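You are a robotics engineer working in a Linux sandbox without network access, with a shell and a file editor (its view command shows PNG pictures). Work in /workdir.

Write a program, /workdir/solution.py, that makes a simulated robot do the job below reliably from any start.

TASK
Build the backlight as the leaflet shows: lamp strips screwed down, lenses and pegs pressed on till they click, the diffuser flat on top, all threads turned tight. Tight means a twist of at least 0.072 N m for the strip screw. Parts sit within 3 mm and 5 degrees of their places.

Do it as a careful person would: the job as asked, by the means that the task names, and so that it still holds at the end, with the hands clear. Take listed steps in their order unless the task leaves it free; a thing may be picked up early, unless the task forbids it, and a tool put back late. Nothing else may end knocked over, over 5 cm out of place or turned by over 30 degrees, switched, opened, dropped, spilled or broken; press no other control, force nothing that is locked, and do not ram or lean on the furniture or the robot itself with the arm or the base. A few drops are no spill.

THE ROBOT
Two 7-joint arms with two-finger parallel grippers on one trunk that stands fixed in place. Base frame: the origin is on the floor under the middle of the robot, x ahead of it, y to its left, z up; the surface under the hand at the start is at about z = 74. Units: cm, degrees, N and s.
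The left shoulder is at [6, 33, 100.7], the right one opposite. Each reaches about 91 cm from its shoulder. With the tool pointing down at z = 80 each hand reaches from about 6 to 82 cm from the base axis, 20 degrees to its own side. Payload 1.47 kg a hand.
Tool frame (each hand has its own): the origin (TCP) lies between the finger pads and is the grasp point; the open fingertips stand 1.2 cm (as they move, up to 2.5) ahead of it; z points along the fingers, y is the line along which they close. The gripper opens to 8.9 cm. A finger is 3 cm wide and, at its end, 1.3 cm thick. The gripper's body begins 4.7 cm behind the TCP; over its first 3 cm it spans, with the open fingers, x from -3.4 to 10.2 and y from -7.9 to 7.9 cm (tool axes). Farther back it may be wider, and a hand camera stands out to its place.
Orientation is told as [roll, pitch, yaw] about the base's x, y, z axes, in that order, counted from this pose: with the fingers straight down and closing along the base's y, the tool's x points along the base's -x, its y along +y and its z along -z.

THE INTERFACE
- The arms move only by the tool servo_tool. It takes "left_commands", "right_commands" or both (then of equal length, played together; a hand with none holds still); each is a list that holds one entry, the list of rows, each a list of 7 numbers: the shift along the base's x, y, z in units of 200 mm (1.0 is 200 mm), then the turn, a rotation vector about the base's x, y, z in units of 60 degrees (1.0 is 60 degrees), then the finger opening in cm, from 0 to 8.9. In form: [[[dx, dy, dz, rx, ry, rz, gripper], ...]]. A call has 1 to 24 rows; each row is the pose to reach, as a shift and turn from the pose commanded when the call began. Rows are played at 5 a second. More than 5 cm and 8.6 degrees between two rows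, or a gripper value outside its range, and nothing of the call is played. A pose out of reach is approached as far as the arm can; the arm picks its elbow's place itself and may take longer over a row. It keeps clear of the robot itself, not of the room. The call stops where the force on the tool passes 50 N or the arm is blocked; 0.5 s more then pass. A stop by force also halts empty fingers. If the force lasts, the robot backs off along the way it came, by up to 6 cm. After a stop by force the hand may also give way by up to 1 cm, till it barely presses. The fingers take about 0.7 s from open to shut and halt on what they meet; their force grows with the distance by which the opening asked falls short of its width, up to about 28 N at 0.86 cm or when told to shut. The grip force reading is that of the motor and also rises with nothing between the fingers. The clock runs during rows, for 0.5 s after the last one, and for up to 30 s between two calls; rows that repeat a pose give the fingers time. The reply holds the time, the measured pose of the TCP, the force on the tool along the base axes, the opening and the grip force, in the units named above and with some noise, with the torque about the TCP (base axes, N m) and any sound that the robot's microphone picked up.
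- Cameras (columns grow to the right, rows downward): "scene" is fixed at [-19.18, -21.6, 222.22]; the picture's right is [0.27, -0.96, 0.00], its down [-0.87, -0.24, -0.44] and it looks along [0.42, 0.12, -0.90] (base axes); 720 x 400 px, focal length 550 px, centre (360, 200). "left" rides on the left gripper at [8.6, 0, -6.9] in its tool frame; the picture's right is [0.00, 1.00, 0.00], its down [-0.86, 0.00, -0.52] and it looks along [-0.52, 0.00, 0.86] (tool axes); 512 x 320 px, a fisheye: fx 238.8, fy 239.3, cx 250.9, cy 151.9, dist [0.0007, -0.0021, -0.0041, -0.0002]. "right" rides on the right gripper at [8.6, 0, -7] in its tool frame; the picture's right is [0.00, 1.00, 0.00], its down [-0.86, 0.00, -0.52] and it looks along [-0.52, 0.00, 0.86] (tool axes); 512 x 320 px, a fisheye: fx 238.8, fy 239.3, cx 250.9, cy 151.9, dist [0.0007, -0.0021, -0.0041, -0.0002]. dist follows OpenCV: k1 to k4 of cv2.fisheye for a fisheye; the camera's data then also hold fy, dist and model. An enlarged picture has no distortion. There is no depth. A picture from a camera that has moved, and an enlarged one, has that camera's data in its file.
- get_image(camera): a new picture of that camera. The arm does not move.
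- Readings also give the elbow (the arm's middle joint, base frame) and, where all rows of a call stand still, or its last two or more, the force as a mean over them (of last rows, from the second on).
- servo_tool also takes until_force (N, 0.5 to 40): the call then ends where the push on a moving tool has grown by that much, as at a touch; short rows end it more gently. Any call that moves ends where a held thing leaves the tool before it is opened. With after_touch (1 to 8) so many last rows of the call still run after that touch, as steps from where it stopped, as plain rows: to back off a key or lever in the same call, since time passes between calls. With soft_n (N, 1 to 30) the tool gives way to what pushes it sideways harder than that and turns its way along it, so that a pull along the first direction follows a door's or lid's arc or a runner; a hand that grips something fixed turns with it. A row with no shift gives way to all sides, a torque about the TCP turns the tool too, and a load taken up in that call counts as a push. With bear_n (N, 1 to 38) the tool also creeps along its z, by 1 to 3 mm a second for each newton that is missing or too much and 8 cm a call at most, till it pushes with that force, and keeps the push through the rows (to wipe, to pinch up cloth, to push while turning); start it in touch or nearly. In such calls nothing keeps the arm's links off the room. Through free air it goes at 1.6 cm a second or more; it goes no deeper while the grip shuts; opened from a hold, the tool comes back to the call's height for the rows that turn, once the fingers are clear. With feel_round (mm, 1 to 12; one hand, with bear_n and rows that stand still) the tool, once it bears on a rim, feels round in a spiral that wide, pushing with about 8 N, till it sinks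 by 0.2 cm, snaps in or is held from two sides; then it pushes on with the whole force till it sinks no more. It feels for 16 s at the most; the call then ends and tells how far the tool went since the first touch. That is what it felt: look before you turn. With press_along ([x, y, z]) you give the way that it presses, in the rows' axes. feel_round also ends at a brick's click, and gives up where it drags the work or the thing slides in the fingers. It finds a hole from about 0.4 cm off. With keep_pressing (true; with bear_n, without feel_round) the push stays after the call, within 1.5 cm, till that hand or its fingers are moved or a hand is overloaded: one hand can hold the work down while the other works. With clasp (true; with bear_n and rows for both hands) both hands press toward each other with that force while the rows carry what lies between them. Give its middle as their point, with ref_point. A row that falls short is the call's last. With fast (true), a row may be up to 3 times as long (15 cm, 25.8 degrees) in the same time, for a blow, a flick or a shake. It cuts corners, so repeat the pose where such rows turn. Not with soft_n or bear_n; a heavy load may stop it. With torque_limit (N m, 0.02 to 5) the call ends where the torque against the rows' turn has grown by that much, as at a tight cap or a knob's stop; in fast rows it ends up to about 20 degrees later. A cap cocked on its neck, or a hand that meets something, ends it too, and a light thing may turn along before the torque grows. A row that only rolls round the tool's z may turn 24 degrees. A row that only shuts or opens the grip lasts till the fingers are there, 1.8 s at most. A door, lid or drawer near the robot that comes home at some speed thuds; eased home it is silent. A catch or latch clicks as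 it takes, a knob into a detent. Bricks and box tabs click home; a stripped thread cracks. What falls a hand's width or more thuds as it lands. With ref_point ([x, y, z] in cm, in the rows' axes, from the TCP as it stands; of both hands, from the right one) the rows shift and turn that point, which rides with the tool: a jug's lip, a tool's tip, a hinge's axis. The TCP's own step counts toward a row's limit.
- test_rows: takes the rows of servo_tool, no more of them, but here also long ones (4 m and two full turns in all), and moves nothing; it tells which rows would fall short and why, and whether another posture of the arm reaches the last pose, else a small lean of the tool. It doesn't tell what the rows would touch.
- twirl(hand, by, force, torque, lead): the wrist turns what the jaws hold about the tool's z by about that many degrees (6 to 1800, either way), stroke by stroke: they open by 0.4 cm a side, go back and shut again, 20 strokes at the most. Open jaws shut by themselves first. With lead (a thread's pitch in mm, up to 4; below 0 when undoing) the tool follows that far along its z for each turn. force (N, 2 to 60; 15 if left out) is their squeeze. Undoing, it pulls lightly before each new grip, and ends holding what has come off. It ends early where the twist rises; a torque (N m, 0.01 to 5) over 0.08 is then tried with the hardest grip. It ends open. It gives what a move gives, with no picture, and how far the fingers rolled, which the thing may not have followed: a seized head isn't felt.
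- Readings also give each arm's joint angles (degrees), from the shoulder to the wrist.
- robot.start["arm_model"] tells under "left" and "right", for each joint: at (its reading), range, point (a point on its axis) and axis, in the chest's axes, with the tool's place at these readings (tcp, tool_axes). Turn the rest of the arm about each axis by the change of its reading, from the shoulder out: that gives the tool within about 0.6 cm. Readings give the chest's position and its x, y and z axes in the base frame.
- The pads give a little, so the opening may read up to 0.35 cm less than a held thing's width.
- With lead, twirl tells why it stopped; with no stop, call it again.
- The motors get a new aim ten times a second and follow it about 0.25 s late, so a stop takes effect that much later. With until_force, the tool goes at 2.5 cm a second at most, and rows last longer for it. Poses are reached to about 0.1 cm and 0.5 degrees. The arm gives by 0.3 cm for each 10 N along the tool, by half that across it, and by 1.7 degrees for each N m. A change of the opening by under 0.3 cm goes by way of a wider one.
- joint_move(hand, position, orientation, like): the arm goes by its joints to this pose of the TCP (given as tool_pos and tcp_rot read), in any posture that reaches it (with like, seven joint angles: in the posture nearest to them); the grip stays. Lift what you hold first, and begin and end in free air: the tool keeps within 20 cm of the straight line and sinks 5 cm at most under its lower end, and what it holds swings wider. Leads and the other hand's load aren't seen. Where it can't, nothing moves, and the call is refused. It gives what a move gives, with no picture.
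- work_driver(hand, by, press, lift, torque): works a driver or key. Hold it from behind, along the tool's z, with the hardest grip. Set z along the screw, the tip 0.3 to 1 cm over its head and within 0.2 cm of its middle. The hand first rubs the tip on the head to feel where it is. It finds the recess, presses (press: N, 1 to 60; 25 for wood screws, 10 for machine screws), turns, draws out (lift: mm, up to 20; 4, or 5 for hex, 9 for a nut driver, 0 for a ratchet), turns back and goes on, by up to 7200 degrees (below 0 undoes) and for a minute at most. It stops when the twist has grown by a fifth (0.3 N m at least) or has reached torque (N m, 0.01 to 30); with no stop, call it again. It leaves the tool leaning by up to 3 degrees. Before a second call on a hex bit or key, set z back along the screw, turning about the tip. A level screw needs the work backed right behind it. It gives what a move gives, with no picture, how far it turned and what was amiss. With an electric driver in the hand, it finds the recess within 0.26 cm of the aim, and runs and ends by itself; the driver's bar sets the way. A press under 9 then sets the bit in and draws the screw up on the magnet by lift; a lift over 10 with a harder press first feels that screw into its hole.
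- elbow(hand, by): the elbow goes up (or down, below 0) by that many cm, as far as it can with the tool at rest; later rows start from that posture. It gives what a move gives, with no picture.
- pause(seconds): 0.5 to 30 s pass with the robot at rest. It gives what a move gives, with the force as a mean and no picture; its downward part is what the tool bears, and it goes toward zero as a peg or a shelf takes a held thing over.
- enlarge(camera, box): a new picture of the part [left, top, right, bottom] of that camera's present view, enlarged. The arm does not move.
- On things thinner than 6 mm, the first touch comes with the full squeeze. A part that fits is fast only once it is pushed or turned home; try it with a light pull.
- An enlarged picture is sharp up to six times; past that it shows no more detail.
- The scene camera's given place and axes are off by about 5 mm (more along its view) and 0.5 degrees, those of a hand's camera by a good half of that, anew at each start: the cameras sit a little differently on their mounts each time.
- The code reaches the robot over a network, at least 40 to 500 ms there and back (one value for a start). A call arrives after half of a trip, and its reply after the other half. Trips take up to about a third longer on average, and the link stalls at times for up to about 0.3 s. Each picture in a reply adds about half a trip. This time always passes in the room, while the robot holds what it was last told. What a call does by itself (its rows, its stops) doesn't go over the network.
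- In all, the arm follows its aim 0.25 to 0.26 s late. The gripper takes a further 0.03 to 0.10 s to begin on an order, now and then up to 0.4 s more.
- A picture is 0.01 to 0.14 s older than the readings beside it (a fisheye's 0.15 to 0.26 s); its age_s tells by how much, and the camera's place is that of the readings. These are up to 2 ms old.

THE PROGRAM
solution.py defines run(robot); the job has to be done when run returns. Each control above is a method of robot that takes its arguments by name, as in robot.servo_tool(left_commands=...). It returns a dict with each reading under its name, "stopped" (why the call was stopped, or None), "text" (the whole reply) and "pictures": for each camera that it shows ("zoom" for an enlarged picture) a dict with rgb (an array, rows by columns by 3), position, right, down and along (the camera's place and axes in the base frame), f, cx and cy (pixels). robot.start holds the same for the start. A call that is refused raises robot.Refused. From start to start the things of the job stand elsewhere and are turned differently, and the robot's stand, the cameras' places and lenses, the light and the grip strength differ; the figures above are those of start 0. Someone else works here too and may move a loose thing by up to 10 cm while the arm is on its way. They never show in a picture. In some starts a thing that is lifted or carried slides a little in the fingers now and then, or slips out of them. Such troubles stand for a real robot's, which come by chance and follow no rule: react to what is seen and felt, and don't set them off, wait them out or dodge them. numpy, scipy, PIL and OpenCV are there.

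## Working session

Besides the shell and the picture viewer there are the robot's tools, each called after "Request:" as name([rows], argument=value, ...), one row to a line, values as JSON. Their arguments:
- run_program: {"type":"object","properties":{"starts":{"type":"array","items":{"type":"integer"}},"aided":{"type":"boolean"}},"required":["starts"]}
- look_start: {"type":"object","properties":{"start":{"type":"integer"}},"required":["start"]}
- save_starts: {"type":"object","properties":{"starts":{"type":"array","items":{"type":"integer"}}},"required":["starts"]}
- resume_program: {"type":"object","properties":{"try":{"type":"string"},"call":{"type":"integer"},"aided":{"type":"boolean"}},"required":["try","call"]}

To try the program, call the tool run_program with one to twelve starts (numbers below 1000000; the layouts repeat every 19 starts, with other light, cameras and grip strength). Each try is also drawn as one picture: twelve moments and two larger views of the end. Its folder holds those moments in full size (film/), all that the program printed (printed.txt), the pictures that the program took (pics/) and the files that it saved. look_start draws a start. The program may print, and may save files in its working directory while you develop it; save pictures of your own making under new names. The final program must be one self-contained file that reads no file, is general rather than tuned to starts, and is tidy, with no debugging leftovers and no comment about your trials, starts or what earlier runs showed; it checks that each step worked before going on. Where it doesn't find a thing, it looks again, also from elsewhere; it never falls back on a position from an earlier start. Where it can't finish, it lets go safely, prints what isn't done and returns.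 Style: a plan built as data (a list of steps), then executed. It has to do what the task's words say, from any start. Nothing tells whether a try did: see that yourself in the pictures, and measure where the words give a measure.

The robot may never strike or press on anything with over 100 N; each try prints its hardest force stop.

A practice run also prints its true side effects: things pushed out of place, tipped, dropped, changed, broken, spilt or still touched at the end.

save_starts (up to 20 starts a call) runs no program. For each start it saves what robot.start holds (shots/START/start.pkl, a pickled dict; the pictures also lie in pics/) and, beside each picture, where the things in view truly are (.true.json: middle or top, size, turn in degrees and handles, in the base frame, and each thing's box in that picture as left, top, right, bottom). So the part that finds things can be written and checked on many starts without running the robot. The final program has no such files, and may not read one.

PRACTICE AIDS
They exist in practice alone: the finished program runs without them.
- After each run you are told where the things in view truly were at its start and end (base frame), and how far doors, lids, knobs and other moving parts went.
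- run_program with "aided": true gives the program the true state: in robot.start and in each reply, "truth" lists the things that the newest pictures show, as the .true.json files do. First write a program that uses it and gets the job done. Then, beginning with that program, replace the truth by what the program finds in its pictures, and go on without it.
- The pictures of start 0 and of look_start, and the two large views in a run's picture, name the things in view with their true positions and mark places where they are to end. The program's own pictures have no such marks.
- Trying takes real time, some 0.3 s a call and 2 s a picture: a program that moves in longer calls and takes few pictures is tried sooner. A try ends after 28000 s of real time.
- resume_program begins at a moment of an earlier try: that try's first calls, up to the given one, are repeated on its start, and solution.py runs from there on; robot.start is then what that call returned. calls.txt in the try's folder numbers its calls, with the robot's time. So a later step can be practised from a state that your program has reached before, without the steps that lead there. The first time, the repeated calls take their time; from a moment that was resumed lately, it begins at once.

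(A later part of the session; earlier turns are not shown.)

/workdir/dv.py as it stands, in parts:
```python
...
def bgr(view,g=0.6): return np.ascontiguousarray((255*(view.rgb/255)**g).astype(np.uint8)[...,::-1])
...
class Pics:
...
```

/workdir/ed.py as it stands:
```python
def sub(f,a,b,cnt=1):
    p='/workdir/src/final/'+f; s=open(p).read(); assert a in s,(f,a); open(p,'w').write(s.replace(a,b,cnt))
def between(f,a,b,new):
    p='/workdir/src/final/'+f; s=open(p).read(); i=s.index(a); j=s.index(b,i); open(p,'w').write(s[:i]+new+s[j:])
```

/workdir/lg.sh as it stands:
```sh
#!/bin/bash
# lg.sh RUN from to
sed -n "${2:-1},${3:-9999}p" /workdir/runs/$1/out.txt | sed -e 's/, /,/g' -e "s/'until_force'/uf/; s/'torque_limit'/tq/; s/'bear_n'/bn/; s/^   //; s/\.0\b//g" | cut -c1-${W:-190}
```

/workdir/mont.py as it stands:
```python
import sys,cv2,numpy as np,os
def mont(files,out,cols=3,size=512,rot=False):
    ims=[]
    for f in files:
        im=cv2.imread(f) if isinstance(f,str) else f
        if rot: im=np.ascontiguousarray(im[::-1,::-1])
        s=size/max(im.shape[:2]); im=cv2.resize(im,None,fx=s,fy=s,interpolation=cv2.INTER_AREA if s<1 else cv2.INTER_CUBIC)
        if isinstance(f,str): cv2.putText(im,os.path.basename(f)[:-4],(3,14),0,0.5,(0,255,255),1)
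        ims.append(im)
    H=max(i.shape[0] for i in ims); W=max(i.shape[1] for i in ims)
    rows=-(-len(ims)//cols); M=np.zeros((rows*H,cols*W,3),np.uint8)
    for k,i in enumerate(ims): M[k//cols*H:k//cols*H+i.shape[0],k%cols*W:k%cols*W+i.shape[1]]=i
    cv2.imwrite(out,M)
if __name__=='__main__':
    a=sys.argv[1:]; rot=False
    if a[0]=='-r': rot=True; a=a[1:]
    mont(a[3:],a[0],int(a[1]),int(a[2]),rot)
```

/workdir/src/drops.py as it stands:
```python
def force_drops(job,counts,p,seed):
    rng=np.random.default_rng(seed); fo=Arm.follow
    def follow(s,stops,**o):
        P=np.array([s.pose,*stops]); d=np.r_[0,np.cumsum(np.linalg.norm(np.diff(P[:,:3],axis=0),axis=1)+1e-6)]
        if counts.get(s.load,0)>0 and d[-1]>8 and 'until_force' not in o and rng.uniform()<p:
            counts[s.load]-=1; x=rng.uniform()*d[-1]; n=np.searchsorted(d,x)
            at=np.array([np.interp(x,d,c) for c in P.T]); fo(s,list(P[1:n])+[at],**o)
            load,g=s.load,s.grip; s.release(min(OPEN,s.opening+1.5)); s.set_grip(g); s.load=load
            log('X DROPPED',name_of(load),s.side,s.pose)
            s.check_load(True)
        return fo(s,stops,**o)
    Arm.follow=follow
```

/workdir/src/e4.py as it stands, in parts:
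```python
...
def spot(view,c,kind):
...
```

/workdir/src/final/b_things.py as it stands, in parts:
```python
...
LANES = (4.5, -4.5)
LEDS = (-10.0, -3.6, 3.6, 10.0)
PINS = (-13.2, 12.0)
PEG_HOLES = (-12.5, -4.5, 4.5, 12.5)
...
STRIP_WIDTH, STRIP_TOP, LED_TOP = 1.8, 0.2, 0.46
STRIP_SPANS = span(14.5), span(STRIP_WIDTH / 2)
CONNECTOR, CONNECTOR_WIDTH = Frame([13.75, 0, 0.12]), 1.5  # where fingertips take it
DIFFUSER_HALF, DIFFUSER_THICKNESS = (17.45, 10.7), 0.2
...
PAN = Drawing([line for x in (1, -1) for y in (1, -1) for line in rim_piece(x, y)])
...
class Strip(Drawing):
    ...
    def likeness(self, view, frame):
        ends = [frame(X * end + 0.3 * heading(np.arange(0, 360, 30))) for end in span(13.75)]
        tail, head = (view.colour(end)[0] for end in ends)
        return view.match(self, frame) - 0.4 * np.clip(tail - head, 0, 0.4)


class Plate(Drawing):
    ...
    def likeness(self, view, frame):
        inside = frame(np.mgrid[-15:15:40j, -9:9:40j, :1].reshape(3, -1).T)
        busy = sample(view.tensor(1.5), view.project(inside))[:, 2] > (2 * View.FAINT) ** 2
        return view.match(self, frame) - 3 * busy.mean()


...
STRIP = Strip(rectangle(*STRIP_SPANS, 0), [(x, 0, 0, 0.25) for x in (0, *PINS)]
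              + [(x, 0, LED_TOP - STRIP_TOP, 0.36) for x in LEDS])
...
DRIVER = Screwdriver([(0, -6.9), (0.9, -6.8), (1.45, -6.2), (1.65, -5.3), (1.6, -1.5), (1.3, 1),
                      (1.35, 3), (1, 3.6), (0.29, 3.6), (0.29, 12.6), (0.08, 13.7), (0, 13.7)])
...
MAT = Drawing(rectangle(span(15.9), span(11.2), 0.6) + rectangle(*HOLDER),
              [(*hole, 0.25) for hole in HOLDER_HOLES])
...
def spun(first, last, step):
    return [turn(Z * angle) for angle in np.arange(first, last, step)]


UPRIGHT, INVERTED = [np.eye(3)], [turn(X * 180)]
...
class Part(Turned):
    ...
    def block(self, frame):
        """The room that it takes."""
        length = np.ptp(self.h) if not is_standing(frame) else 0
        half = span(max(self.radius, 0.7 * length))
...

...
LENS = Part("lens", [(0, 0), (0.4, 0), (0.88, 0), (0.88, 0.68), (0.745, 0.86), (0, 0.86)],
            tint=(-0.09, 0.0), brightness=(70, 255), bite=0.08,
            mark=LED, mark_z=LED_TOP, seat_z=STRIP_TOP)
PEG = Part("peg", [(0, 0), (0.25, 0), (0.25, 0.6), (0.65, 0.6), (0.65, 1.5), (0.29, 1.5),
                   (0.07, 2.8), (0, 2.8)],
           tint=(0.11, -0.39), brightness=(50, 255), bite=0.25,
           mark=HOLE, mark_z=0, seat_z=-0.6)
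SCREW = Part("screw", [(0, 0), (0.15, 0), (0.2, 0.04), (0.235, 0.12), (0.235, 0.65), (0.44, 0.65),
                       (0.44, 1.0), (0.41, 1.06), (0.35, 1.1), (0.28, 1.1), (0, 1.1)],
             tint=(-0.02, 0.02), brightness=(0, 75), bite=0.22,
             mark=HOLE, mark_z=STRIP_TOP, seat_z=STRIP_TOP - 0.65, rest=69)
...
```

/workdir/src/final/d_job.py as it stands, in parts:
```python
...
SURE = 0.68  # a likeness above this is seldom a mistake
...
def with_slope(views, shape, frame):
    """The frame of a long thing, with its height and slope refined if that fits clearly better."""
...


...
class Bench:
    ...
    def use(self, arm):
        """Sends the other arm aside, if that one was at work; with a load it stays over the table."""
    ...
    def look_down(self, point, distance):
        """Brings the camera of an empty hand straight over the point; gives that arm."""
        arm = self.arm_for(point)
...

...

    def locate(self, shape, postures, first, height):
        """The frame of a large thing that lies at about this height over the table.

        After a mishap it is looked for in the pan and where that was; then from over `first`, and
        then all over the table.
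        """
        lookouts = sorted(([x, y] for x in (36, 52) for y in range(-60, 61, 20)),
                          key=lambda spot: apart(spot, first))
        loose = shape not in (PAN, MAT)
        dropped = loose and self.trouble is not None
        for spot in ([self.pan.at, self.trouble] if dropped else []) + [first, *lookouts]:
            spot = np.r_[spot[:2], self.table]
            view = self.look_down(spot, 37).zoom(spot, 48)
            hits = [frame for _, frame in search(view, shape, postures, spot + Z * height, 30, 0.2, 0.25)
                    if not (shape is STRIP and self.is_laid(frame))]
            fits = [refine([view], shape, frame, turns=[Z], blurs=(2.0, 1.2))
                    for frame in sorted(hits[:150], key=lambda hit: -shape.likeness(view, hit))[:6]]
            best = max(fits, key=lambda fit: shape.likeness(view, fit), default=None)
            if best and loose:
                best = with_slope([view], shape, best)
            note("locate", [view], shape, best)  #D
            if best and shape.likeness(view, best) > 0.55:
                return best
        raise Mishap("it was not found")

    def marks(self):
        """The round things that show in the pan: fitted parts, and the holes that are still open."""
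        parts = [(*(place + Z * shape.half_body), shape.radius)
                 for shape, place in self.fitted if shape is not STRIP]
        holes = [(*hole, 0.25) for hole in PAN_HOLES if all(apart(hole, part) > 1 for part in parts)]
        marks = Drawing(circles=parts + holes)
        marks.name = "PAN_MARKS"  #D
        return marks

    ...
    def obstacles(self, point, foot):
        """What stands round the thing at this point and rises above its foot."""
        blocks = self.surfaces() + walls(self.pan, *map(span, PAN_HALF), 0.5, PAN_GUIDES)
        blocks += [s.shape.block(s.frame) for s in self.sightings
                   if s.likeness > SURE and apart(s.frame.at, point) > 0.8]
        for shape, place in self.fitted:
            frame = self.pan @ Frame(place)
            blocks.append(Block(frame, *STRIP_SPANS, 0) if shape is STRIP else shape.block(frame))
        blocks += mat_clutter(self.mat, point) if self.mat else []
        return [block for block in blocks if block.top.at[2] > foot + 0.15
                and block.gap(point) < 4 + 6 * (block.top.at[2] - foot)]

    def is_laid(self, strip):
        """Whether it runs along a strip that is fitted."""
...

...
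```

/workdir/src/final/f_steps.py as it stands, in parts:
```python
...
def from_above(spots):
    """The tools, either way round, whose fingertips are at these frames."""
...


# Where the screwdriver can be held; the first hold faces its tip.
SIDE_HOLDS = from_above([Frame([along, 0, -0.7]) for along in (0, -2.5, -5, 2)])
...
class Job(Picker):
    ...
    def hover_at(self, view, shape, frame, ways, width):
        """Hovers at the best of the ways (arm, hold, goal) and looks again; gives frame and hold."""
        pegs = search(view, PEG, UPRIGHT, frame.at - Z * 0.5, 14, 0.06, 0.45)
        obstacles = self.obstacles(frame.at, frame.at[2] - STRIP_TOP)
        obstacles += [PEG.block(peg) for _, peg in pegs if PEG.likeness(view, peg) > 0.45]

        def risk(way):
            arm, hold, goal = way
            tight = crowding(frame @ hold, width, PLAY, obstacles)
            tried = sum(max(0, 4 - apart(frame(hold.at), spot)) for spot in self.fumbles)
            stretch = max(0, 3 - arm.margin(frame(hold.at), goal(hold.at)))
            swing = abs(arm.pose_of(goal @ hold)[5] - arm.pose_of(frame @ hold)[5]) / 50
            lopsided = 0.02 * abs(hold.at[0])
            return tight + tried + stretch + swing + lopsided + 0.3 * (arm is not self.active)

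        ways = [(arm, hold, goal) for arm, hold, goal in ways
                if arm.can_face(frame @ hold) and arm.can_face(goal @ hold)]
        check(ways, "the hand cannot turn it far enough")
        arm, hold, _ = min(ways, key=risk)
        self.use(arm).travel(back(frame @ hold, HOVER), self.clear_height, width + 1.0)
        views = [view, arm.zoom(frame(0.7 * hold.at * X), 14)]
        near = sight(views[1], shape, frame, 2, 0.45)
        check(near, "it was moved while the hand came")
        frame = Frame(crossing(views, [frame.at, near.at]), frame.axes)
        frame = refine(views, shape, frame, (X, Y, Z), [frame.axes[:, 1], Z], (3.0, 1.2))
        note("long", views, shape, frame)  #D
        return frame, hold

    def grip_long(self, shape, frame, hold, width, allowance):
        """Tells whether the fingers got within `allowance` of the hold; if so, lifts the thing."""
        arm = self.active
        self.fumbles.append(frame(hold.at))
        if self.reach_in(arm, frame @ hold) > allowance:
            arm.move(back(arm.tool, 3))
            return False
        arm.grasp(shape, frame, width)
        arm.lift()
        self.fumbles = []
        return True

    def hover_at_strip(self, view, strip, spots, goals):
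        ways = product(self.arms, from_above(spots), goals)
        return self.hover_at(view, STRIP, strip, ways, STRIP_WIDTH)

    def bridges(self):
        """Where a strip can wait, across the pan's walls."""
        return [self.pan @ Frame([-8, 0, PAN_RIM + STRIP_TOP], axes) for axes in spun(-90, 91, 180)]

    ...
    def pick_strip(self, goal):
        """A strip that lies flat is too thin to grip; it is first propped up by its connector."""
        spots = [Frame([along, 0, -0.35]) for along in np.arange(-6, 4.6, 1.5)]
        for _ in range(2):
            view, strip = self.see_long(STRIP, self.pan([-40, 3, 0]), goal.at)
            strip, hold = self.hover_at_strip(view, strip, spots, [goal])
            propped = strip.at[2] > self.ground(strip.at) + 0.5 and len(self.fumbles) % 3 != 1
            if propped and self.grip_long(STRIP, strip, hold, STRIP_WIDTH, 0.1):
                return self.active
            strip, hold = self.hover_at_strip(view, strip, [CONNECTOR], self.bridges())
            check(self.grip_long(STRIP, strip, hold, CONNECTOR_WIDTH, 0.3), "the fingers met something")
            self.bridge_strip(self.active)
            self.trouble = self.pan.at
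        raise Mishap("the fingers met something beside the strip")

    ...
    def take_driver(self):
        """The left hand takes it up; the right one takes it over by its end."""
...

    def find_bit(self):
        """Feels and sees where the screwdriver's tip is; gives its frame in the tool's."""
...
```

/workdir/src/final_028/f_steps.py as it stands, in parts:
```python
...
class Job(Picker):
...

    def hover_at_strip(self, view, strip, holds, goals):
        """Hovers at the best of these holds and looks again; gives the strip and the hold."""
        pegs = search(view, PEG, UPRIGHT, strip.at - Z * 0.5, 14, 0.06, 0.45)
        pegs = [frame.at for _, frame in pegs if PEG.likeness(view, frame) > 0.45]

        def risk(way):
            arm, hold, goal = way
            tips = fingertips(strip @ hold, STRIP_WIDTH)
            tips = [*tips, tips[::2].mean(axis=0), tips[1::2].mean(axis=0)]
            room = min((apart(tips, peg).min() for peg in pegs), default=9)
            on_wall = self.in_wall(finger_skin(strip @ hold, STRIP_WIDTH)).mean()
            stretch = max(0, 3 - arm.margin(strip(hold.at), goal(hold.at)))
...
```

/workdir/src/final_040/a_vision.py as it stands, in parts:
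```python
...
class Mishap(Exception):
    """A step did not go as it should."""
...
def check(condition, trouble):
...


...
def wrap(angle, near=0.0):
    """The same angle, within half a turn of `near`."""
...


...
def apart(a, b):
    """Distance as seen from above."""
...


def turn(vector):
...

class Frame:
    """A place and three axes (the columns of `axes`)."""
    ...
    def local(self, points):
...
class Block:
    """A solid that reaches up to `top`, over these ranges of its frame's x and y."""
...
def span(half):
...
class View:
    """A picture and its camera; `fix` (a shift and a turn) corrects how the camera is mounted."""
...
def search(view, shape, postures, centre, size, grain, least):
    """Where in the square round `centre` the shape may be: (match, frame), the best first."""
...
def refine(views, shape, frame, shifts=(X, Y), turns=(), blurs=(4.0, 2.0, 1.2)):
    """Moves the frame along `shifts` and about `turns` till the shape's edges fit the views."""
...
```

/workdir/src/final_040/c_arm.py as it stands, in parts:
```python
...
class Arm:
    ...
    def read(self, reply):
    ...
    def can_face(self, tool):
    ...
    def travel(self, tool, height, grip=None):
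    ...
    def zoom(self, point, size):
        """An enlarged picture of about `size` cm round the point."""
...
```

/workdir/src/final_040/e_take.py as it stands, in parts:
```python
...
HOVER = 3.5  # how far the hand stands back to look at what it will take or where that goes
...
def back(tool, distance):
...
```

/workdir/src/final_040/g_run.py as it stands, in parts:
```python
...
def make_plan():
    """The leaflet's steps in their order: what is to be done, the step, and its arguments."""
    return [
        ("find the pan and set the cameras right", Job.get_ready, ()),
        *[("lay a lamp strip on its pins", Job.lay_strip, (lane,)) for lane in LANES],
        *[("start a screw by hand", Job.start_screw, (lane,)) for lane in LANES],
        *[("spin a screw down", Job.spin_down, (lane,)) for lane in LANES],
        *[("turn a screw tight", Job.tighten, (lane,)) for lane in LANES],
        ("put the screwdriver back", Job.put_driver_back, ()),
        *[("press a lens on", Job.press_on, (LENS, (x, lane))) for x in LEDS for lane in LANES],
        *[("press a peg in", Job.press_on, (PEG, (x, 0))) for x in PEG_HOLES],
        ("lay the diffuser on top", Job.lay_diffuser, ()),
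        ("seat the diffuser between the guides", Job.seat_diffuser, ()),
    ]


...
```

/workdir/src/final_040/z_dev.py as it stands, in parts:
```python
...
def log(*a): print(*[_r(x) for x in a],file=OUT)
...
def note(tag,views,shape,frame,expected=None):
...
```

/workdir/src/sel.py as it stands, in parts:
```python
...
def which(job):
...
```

```bash
cd /workdir; cat > tmp/strip.py <<'E'
exec(open('dv.py').read())
from multiprocessing import Pool
def finder(view,shape,postures,spot,heights,ok):
    fits=[]
    for height in heights:
        hits=[fr for _,fr in search(view,shape,postures,spot+Z*height,30,0.2,0.25) if ok(fr)]
        fits+=[refine([view],shape,fr,turns=[Z],blurs=(2.0,1.2)) for fr in sorted(hits[:100],key=lambda h:-shape.likeness(view,h))[:2]]
    fits=[with_slope([view],shape,f) for f in fits]
    return max(filter(ok,fits),key=lambda f:shape.likeness(view,f),default=None)
jobs=[]
for run in sorted(glob.glob('runs/039_start[0-5]')+glob.glob('runs/040_start[0-5]')+glob.glob('runs/040_start1[23]')):
    P=Pics(run.split('/')[1])
    for f in P.fits:
        if f[0]=='locate' and f[1]=='STRIP':
            v=P[f[2][0]]; F=Frame(f[3],f[4])
            if STRIP.likeness(v,F)<0.7: jobs.append((run,f[2][0],v.picture,P.d[f[2][0]]['fix']))
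def work(j):
    cv2.setNumThreads(1)
    run,i,p,fix=j; v=View(p,fix); spot=np.r_[v.camera.at[:2],74.0]; t0=time.process_time()
    T=[t for t in p['truth'] if t['name']=='lamp strip']
    laid=[t for t in T if t['centre'][2]==75.4 and abs(t['yaw']+90)<5.5 and 'start1' not in run]
    def ok(fr):
        return not any(abs(Frame(t['centre'],turn(Z*t['yaw'])).local(fr([X*5,X*-5]))[:,1]).max()<1.2 and apart(fr.at,t['centre'])<18 for t in laid)
    F=finder(v,STRIP,spun(0,360,2),spot,(0.7,2.0,3.3),ok)
    T=[t for t in T if t not in laid]
    inview=[t for t in T if abs(np.subtract(t['centre'][:2],spot[:2])).max()<15]
    hit=F and any(apart(t['centre'],F.at)<1 and abs(wrap(t['yaw']-F.yaw))<5 for t in T)
    return run[5:],i,round(STRIP.likeness(v,F),2) if F else 0,bool(hit),len(inview),F and F.at.round(1),[(t['centre'],t['yaw'],t['tilt']) for t in inview],round(time.process_time()-t0,1)
with Pool(12) as p: R=p.map(work,jobs)
print('hits',sorted(float(r[2]) for r in R if r[3]))
print('none in view',sorted(float(r[2]) for r in R if not r[3] and not r[4]))
for r in R:
    if not r[3] and (r[4] or r[2]>0.5): print(*r)
print(np.mean([r[-1] for r in R]))
E
nproc; python3 - <<'E'
exec(open('tmp/strip.py').read())
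E
```

```text
2
Still running in the background as job /tmp/bash_jobs.1000/f586554bc470 (pid 6795).
```

```bash
cd /workdir; ps aux | grep python | head -5; cat /tmp/bash_jobs.1000/f586554bc470/stdout /tmp/bash_jobs.1000/f586554bc470/stderr
```

```text
2
```

```bash
cat /tmp/bash_jobs.1000/f586554bc470/stdout /tmp/bash_jobs.1000/f586554bc470/stderr | cut -c1-900
```

```text
2
hits [0.51, 0.57, 0.6, 0.65, 0.66, 0.66, 0.7, 0.73, 0.82, 0.82, 0.83, 0.83, 0.83, 0.84, 0.85, 0.85, 0.85, 0.85, 0.85, 0.85, 0.85, 0.86, 0.86, 0.86, 0.86, 0.86, 0.86, 0.87, 0.87, 0.88, 0.89, 0.9, 0.9, 0.91, 0.91, 0.92]
none in view [0.09, 0.1, 0.12, 0.13, 0.17, 0.18, 0.19, 0.19, 0.19, 0.19, 0.2, 0.2, 0.2, 0.2, 0.2, 0.2, 0.2, 0.21, 0.22, 0.22, 0.22, 0.23, 0.23, 0.25, 0.25, 0.25, 0.26, 0.26, 0.26, 0.29, 0.29, 0.31, 0.31, 0.32, 0.34, 0.34, 0.35, 0.36, 0.37, 0.37, 0.38, 0.38, 0.39, 0.39, 0.39, 0.39, 0.41, 0.42, 0.43]
040_start3 50 0.22 False 1 [ 53.7 -11.8  77.3] [([43.3, 9.2, 74.5], 0.0, 0)] 16.4
040_start3 52 0.3 False 1 [ 32.3 -14.5  77.3] [([43.3, 9.2, 74.5], 0.0, 0)] 15.4
040_start3 69 0.18 False 1 [53.7 -9.6 77.7] [([43.3, 9.2, 74.5], 0.0, 0)] 14.5
14.756818181818181
```

```bash
cd /workdir; W=170 ./lg.sh 040_start12 10 400 | grep -A7 "STRIP \[28,30\]\|STRIP \[34,36\]" | cut -c1-150;  W=170 ./lg.sh 040_start1 10 400 | grep -A3 "STRIP \[47,4[89]\]" | cut -c1-150; python3 - <<'E'
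exec(open('dv.py').read())
P=Pics('040_start12'); Q=Pics('040_start1')
ims=[cv2.resize(bgr(P[i],0.8),(500,500)) for i in (28,30)]+[cv2.resize(bgr(Q[i],0.8),(500,500)) for i in (47,)]
cv2.imwrite('tmp/a.png',np.hstack(ims))
E
```

```text
long STRIP [28,30] [0.88,0.92] [41.44,-12.93,75.09] y-72.9 t0 TRUE [41.4,-12.9] [74.9,75.9] -73 0
> r {uf: 4} [45.5,-26,79.17,0.2,0.4,-73] F [-0.3,-0.4,-0.2] w 2.78 
settled 2 [-0,0,0.01,0.1,0.12,0.08]
> r {uf: 3} [45.47,-26.08,78.65,-0.2,0.1,-73] F [0.2,-0.7,0.6] w 2.78 STOP
!! MISHAP lay a lamp strip on its pins the fingers met something 
> r {uf: 5} [45.51,-26.07,84.83,-0.1,0,-73] F [0.4,-0.2,-1] w 2.78 
locate PAN [31] [0.83] [38.32,-15.78,74.9] y-87.1 t0 TRUE [38.2,-15.7] [74,78] -87 0
sight PAN_MARKS [32] [0.67] [38.31,-15.76,74.9] y-87.2 t0 d [-0.01,0.01,0] TRUE [38.2,-15.7] [74,78] -87 0
--
long STRIP [34,36] [0.9,0.87] [41.47,-12.95,75.06] y-72.9 t0 TRUE [41.4,-12.9] [74.9,75.9] -73 0
> r {uf: 4} [45.5,-26.09,79.31,-0.1,-0.1,107.2] F [-0.4,-1,-0.5] w 2.8 
settled 1 [0,-0.01,-0.01,-0.2,-0.21,-0.12]
> r {uf: 3} [45.51,-26.1,78.76,0.2,0.3,107.2] F [-0.6,0.9,0.4] w 2.8 STOP
!! MISHAP lay a lamp strip on its pins the fingers met something 
> r {uf: 5} [45.58,-26.07,84.87,0.1,0,107.2] F [0.5,0.9,-0.4] w 2.8 
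locate PAN [37] [0.85] [38.24,-15.77,74.9] y-87.1 t0 TRUE [38.2,-15.7] [74,78] -87 0
sight PAN_MARKS [38] [0.7] [38.27,-15.77,74.9] y-87.2 t0 d [0.03,0,0] TRUE [38.2,-15.7] [74,78] -87 0
long STRIP [47,48] [0.9,0.88] [39.83,0.86,77.29] y-58.5 t9 TRUE [39.8,0.8] [74.9,80.3] -58 10
> l {uf: 4} [37.83,4.17,81.59,0.4,8.6,-58.4] F [0,-0.4,0.9] w 2.77 
settled 0 [-0.04,0.01,-0.02,-0.34,0.06,-0.13]
> l {uf: 3} [37.75,4.4,80.31,-0.2,8.6,-58.5] F [0.7,-0.4,0.2] w 2.77 STOP
--
long STRIP [47,49] [0.89,0.73] [39.86,0.87,77.31] y-58.5 t8 TRUE [39.8,0.8] [74.9,80.3] -58 10
> l {uf: 4} [47.24,-11.3,79.88,0,8.5,-58.5] F [-0.4,0,0.1] w 2.77 STOP
!! MISHAP lay a lamp strip on its pins the fingers met something 
> l {uf: 5} [47.77,-12.04,85.98,0,8.4,-58.4] F [0.2,-0.1,0.5] w 2.77 
```

View /workdir/tmp/a.png

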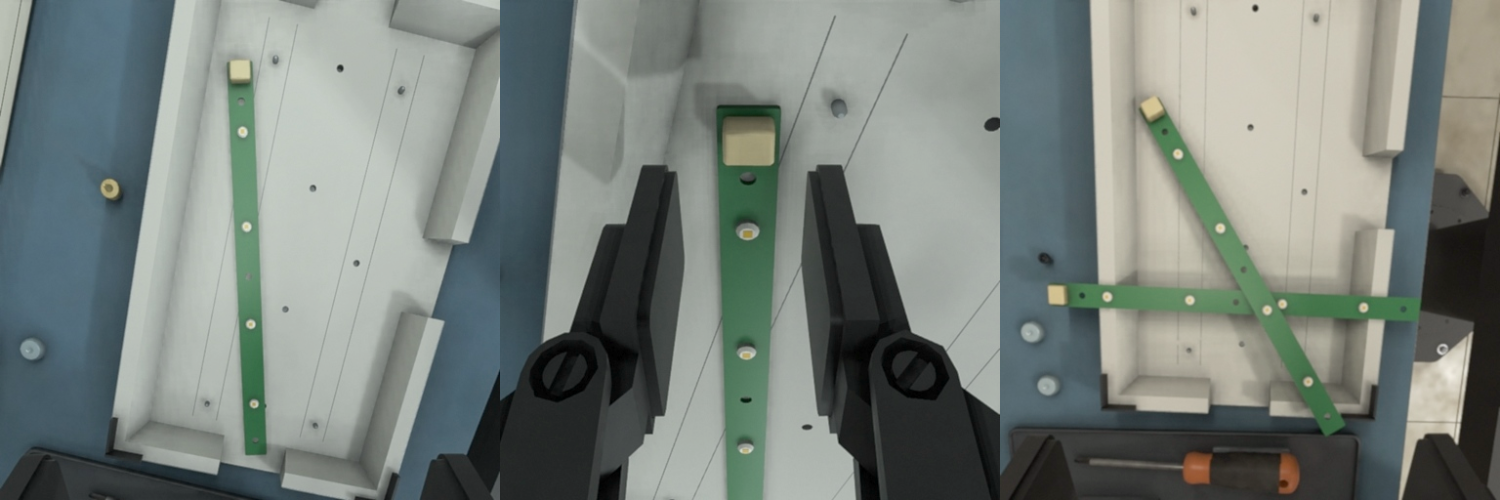

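```bash
cd /workdir; python3 - <<'E'
exec(open('ed.py').read())
between('d_job.py',"    def locate(self","    def marks(self)",'''    def find_large(self, view, shape, postures, middle):
        """The best fit of a large thing within 15 cm of `middle`, but for the fitted strips."""
        def loose(frames):
            return [frame for frame in frames if not (shape is STRIP and self.is_laid(frame))]

        hits = loose(frame for _, frame in search(view, shape, postures, middle, 30, 0.2, 0.25))
        hits = sorted(hits[:150], key=lambda hit: -shape.likeness(view, hit))[:6]
        fits = [refine([view], shape, hit, turns=[Z], blurs=(2.0, 1.2)) for hit in hits]
        fits = sorted(fits, key=lambda fit: -shape.likeness(view, fit))[:1]
        return loose(fit if shape in (PAN, MAT) else with_slope([view], shape, fit) for fit in fits)

    def locate(self, shape, postures, first, height):
        """The frame of a large thing that lies at about this height over the table.

        After a mishap it is looked for in the pan and where that was; then from over `first`, and
        then all over the table.
        """
        lookouts = sorted(([x, y] for x in (36, 52) for y in range(-60, 61, 20)),
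                          key=lambda spot: apart(spot, first))
        loose = shape not in (PAN, MAT)
        dropped = loose and self.trouble is not None
        for spot in ([self.pan.at, self.trouble] if dropped else []) + [first, *lookouts]:
            spot = np.r_[spot[:2], self.table]
            view = self.look_down(spot, 37).zoom(spot, 48)
            best, merit = None, 0.52
            for level in (height, height + 1.3, height - 1.3)[:3 if loose else 1]:
                for fit in self.find_large(view, shape, postures, spot + Z * level):
                    if shape.likeness(view, fit) > merit:
                        best, merit = fit, shape.likeness(view, fit)
                if merit > SURE:
                    break
            note("locate", [view], shape, best)  #D
            if best:
                return best
        raise Mishap("it was not found")

''')
sub('d_job.py',"""        blocks += [s.shape.block""","""        blocks += [Block(self.pan @ Frame([x, y, 0]), span(0.2), span(0.2), PIN_TOP)
                   for x in PINS for y in LANES]
        blocks += [s.shape.block""")
sub('b_things.py',"PINS = (-13.2, 12.0)","PINS, PIN_TOP = (-13.2, 12.0), 0.5")
sub('b_things.py',"CONNECTOR, CONNECTOR_WIDTH = Frame([13.75, 0, 0.12]), 1.5  # where fingertips take it","CONNECTOR, CONNECTOR_WIDTH = Frame([13.75, 0, 0.15]), 1.5  # where fingertips take it")
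sub('f_steps.py',"""            tried = sum(max(0, 4 - apart(frame(hold.at), spot)) for spot in self.fumbles)
""","""            fingers = (frame @ hold)(FINGERS)[:, None]
            tried = sum(max(0, 4 - apart(fingers, other).min(axis=1).mean()) for other in self.fumbles)
""")
sub('f_steps.py',"self.fumbles.append(frame(hold.at))","self.fumbles.append((frame @ hold)(FINGERS))")
sub('f_steps.py',"""# Where the screwdriver can be held""","""FINGERS = [2 * Y, -2 * Y]  # about where they are in the tool's frame
STRIP_HOLDS = from_above([Frame([along, 0, -0.35]) for along in np.arange(-6, 4.6, 1.5)])
CONNECTOR_HOLDS = from_above([CONNECTOR @ Frame(axes=axes) @ Frame(X * offset)
                              for axes in spun(0, 180, 90) for offset in (0, -1, 1)])
# Where the screwdriver can be held""")
between('f_steps.py',"    def hover_at_strip","    def bridges",'''    def hover_at_strip(self, view, strip, holds, goals):
        return self.hover_at(view, STRIP, strip, product(self.arms, holds, goals), STRIP_WIDTH)

''')
sub('f_steps.py',"""        spots = [Frame([along, 0, -0.35]) for along in np.arange(-6, 4.6, 1.5)]
""","")
sub('f_steps.py',"(view, strip, spots, [goal])","(view, strip, STRIP_HOLDS, [goal])")
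sub('f_steps.py',"(view, strip, [CONNECTOR], self","(view, strip, CONNECTOR_HOLDS, self")
sub('f_steps.py',"lopsided = 0.02 * abs(hold.at[0])","lopsided = 0.02 * abs(hold.at[0]) + 0.3 * abs(hold.at[1]) + 0.3 * abs(hold.axes[0, 1])")
E
grep -n "hover_at(self" -A32 src/final/f_steps.py | head -5
```

```text
80:    def hover_at(self, view, shape, frame, ways, width):
81-        """Hovers at the best of the ways (arm, hold, goal) and looks again; gives frame and hold."""
82-        pegs = search(view, PEG, UPRIGHT, frame.at - Z * 0.5, 14, 0.06, 0.45)
83-        obstacles = self.obstacles(frame.at, frame.at[2] - STRIP_TOP)
84-        obstacles += [PEG.block(peg) for _, peg in pegs if PEG.likeness(view, peg) > 0.45]
```

```bash
cd /workdir; python3 - <<'E'
exec(open('ed.py').read())
between('f_steps.py',"        pegs = search(view, PEG, UPRIGHT, frame.at - Z * 0.5","        def risk(way):",'''        ways = [(arm, hold, goal) for arm, hold, goal in ways
                if arm.can_face(frame @ hold) and arm.can_face(goal @ hold)]
        check(ways, "the hand cannot turn it far enough")
        spot = frame(X * np.mean([hold.at[0] for _, hold, _ in ways]))
        pegs = search(view, PEG, UPRIGHT, spot - Z * 0.5, 14, 0.06, 0.45)
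        obstacles = self.obstacles(spot, spot[2] - STRIP_TOP)
        obstacles += [PEG.block(peg) for _, peg in pegs if PEG.likeness(view, peg) > 0.45]

''')
between('f_steps.py',"""        ways = [(arm, hold, goal) for arm, hold, goal in ways
                if arm.can_face(frame @ hold) and arm.can_face(goal @ hold)]
        check(ways, "the hand cannot turn it far enough")
        arm, hold, _""","        arm, hold, _ = min","")
sub('f_steps.py',"""        self.use(arm).travel(back(frame @ hold, HOVER)""","""        log("   hold", arm.side, hold.at, hold.yaw, risk((arm, hold, _)))  #D
        self.use(arm).travel(back(frame @ hold, HOVER)""")
E
sed -n 78,115p src/final/f_steps.py
cat > src/t18.py <<'E'
def drive(job):
    if job.right.load is not DRIVER: job.take_driver()
    job.find_bit()
def dev_filter(job,plan):
    k=which(job)
    job.wanted.update({STRIP:0,SCREW:0,PEG:0,LENS:0})
    if k!=10:
        job.wanted[STRIP]=2; force_drops(job,{STRIP:3},0.6,k)
        return plan[:3]
    force_drops(job,{DRIVER:2},0.4,k)
    return [plan[0]]+[('drive',drive,()),plan[9]]*2
E
./build.sh dev src/sel.py src/drops.py src/t18.py
```

```text
        return view, frame

    def hover_at(self, view, shape, frame, ways, width):
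        """Hovers at the best of the ways (arm, hold, goal) and looks again; gives frame and hold."""
        ways = [(arm, hold, goal) for arm, hold, goal in ways
                if arm.can_face(frame @ hold) and arm.can_face(goal @ hold)]
        check(ways, "the hand cannot turn it far enough")
        spot = frame(X * np.mean([hold.at[0] for _, hold, _ in ways]))
        pegs = search(view, PEG, UPRIGHT, spot - Z * 0.5, 14, 0.06, 0.45)
        obstacles = self.obstacles(spot, spot[2] - STRIP_TOP)
        obstacles += [PEG.block(peg) for _, peg in pegs if PEG.likeness(view, peg) > 0.45]

        def risk(way):
            arm, hold, goal = way
            tight = crowding(frame @ hold, width, PLAY, obstacles)
            fingers = (frame @ hold)(FINGERS)[:, None]
            tried = sum(max(0, 4 - apart(fingers, other).min(axis=1).mean()) for other in self.fumbles)
            stretch = max(0, 3 - arm.margin(frame(hold.at), goal(hold.at)))
            swing = abs(arm.pose_of(goal @ hold)[5] - arm.pose_of(frame @ hold)[5]) / 50
            lopsided = 0.02 * abs(hold.at[0]) + 0.3 * abs(hold.at[1]) + 0.3 * abs(hold.axes[0, 1])
            return tight + tried + stretch + swing + lopsided + 0.3 * (arm is not self.active)

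        arm, hold, _ = min(ways, key=risk)
        log("   hold", arm.side, hold.at, hold.yaw, risk((arm, hold, _)))  #D
        self.use(arm).travel(back(frame @ hold, HOVER), self.clear_height, width + 1.0)
        views = [view, arm.zoom(frame(0.7 * hold.at * X), 14)]
        near = sight(views[1], shape, frame, 2, 0.45)
        check(near, "it was moved while the hand came")
        frame = Frame(crossing(views, [frame.at, near.at]), frame.axes)
        frame = refine(views, shape, frame, (X, Y, Z), [frame.axes[:, 1], Z], (3.0, 1.2))
        note("long", views, shape, frame)  #D
        return frame, hold

    def grip_long(self, shape, frame, hold, width, allowance):
        """Tells whether the fingers got within `allowance` of the hold; if so, lifts the thing."""
        arm = self.active
        self.fumbles.append((frame @ hold)(FINGERS))
        if self.reach_in(arm, frame @ hold) > allowance:
2152 solution.py
```

```bash
cd /workdir; python3 - <<'E'
exec(open('ed.py').read())
sub('f_steps.py',"""        obstacles += [PEG.block(peg) for _, peg in pegs if PEG.likeness(view, peg) > 0.45]""","""        obstacles += [PEG.block(peg) for _, peg in pegs
                      if PEG.likeness(view, peg) > 0.45 and apart(peg.at, spot) > 1]""")
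E
./build.sh dev src/sel.py src/drops.py src/t18.py
```

```text
2153 solution.py
```

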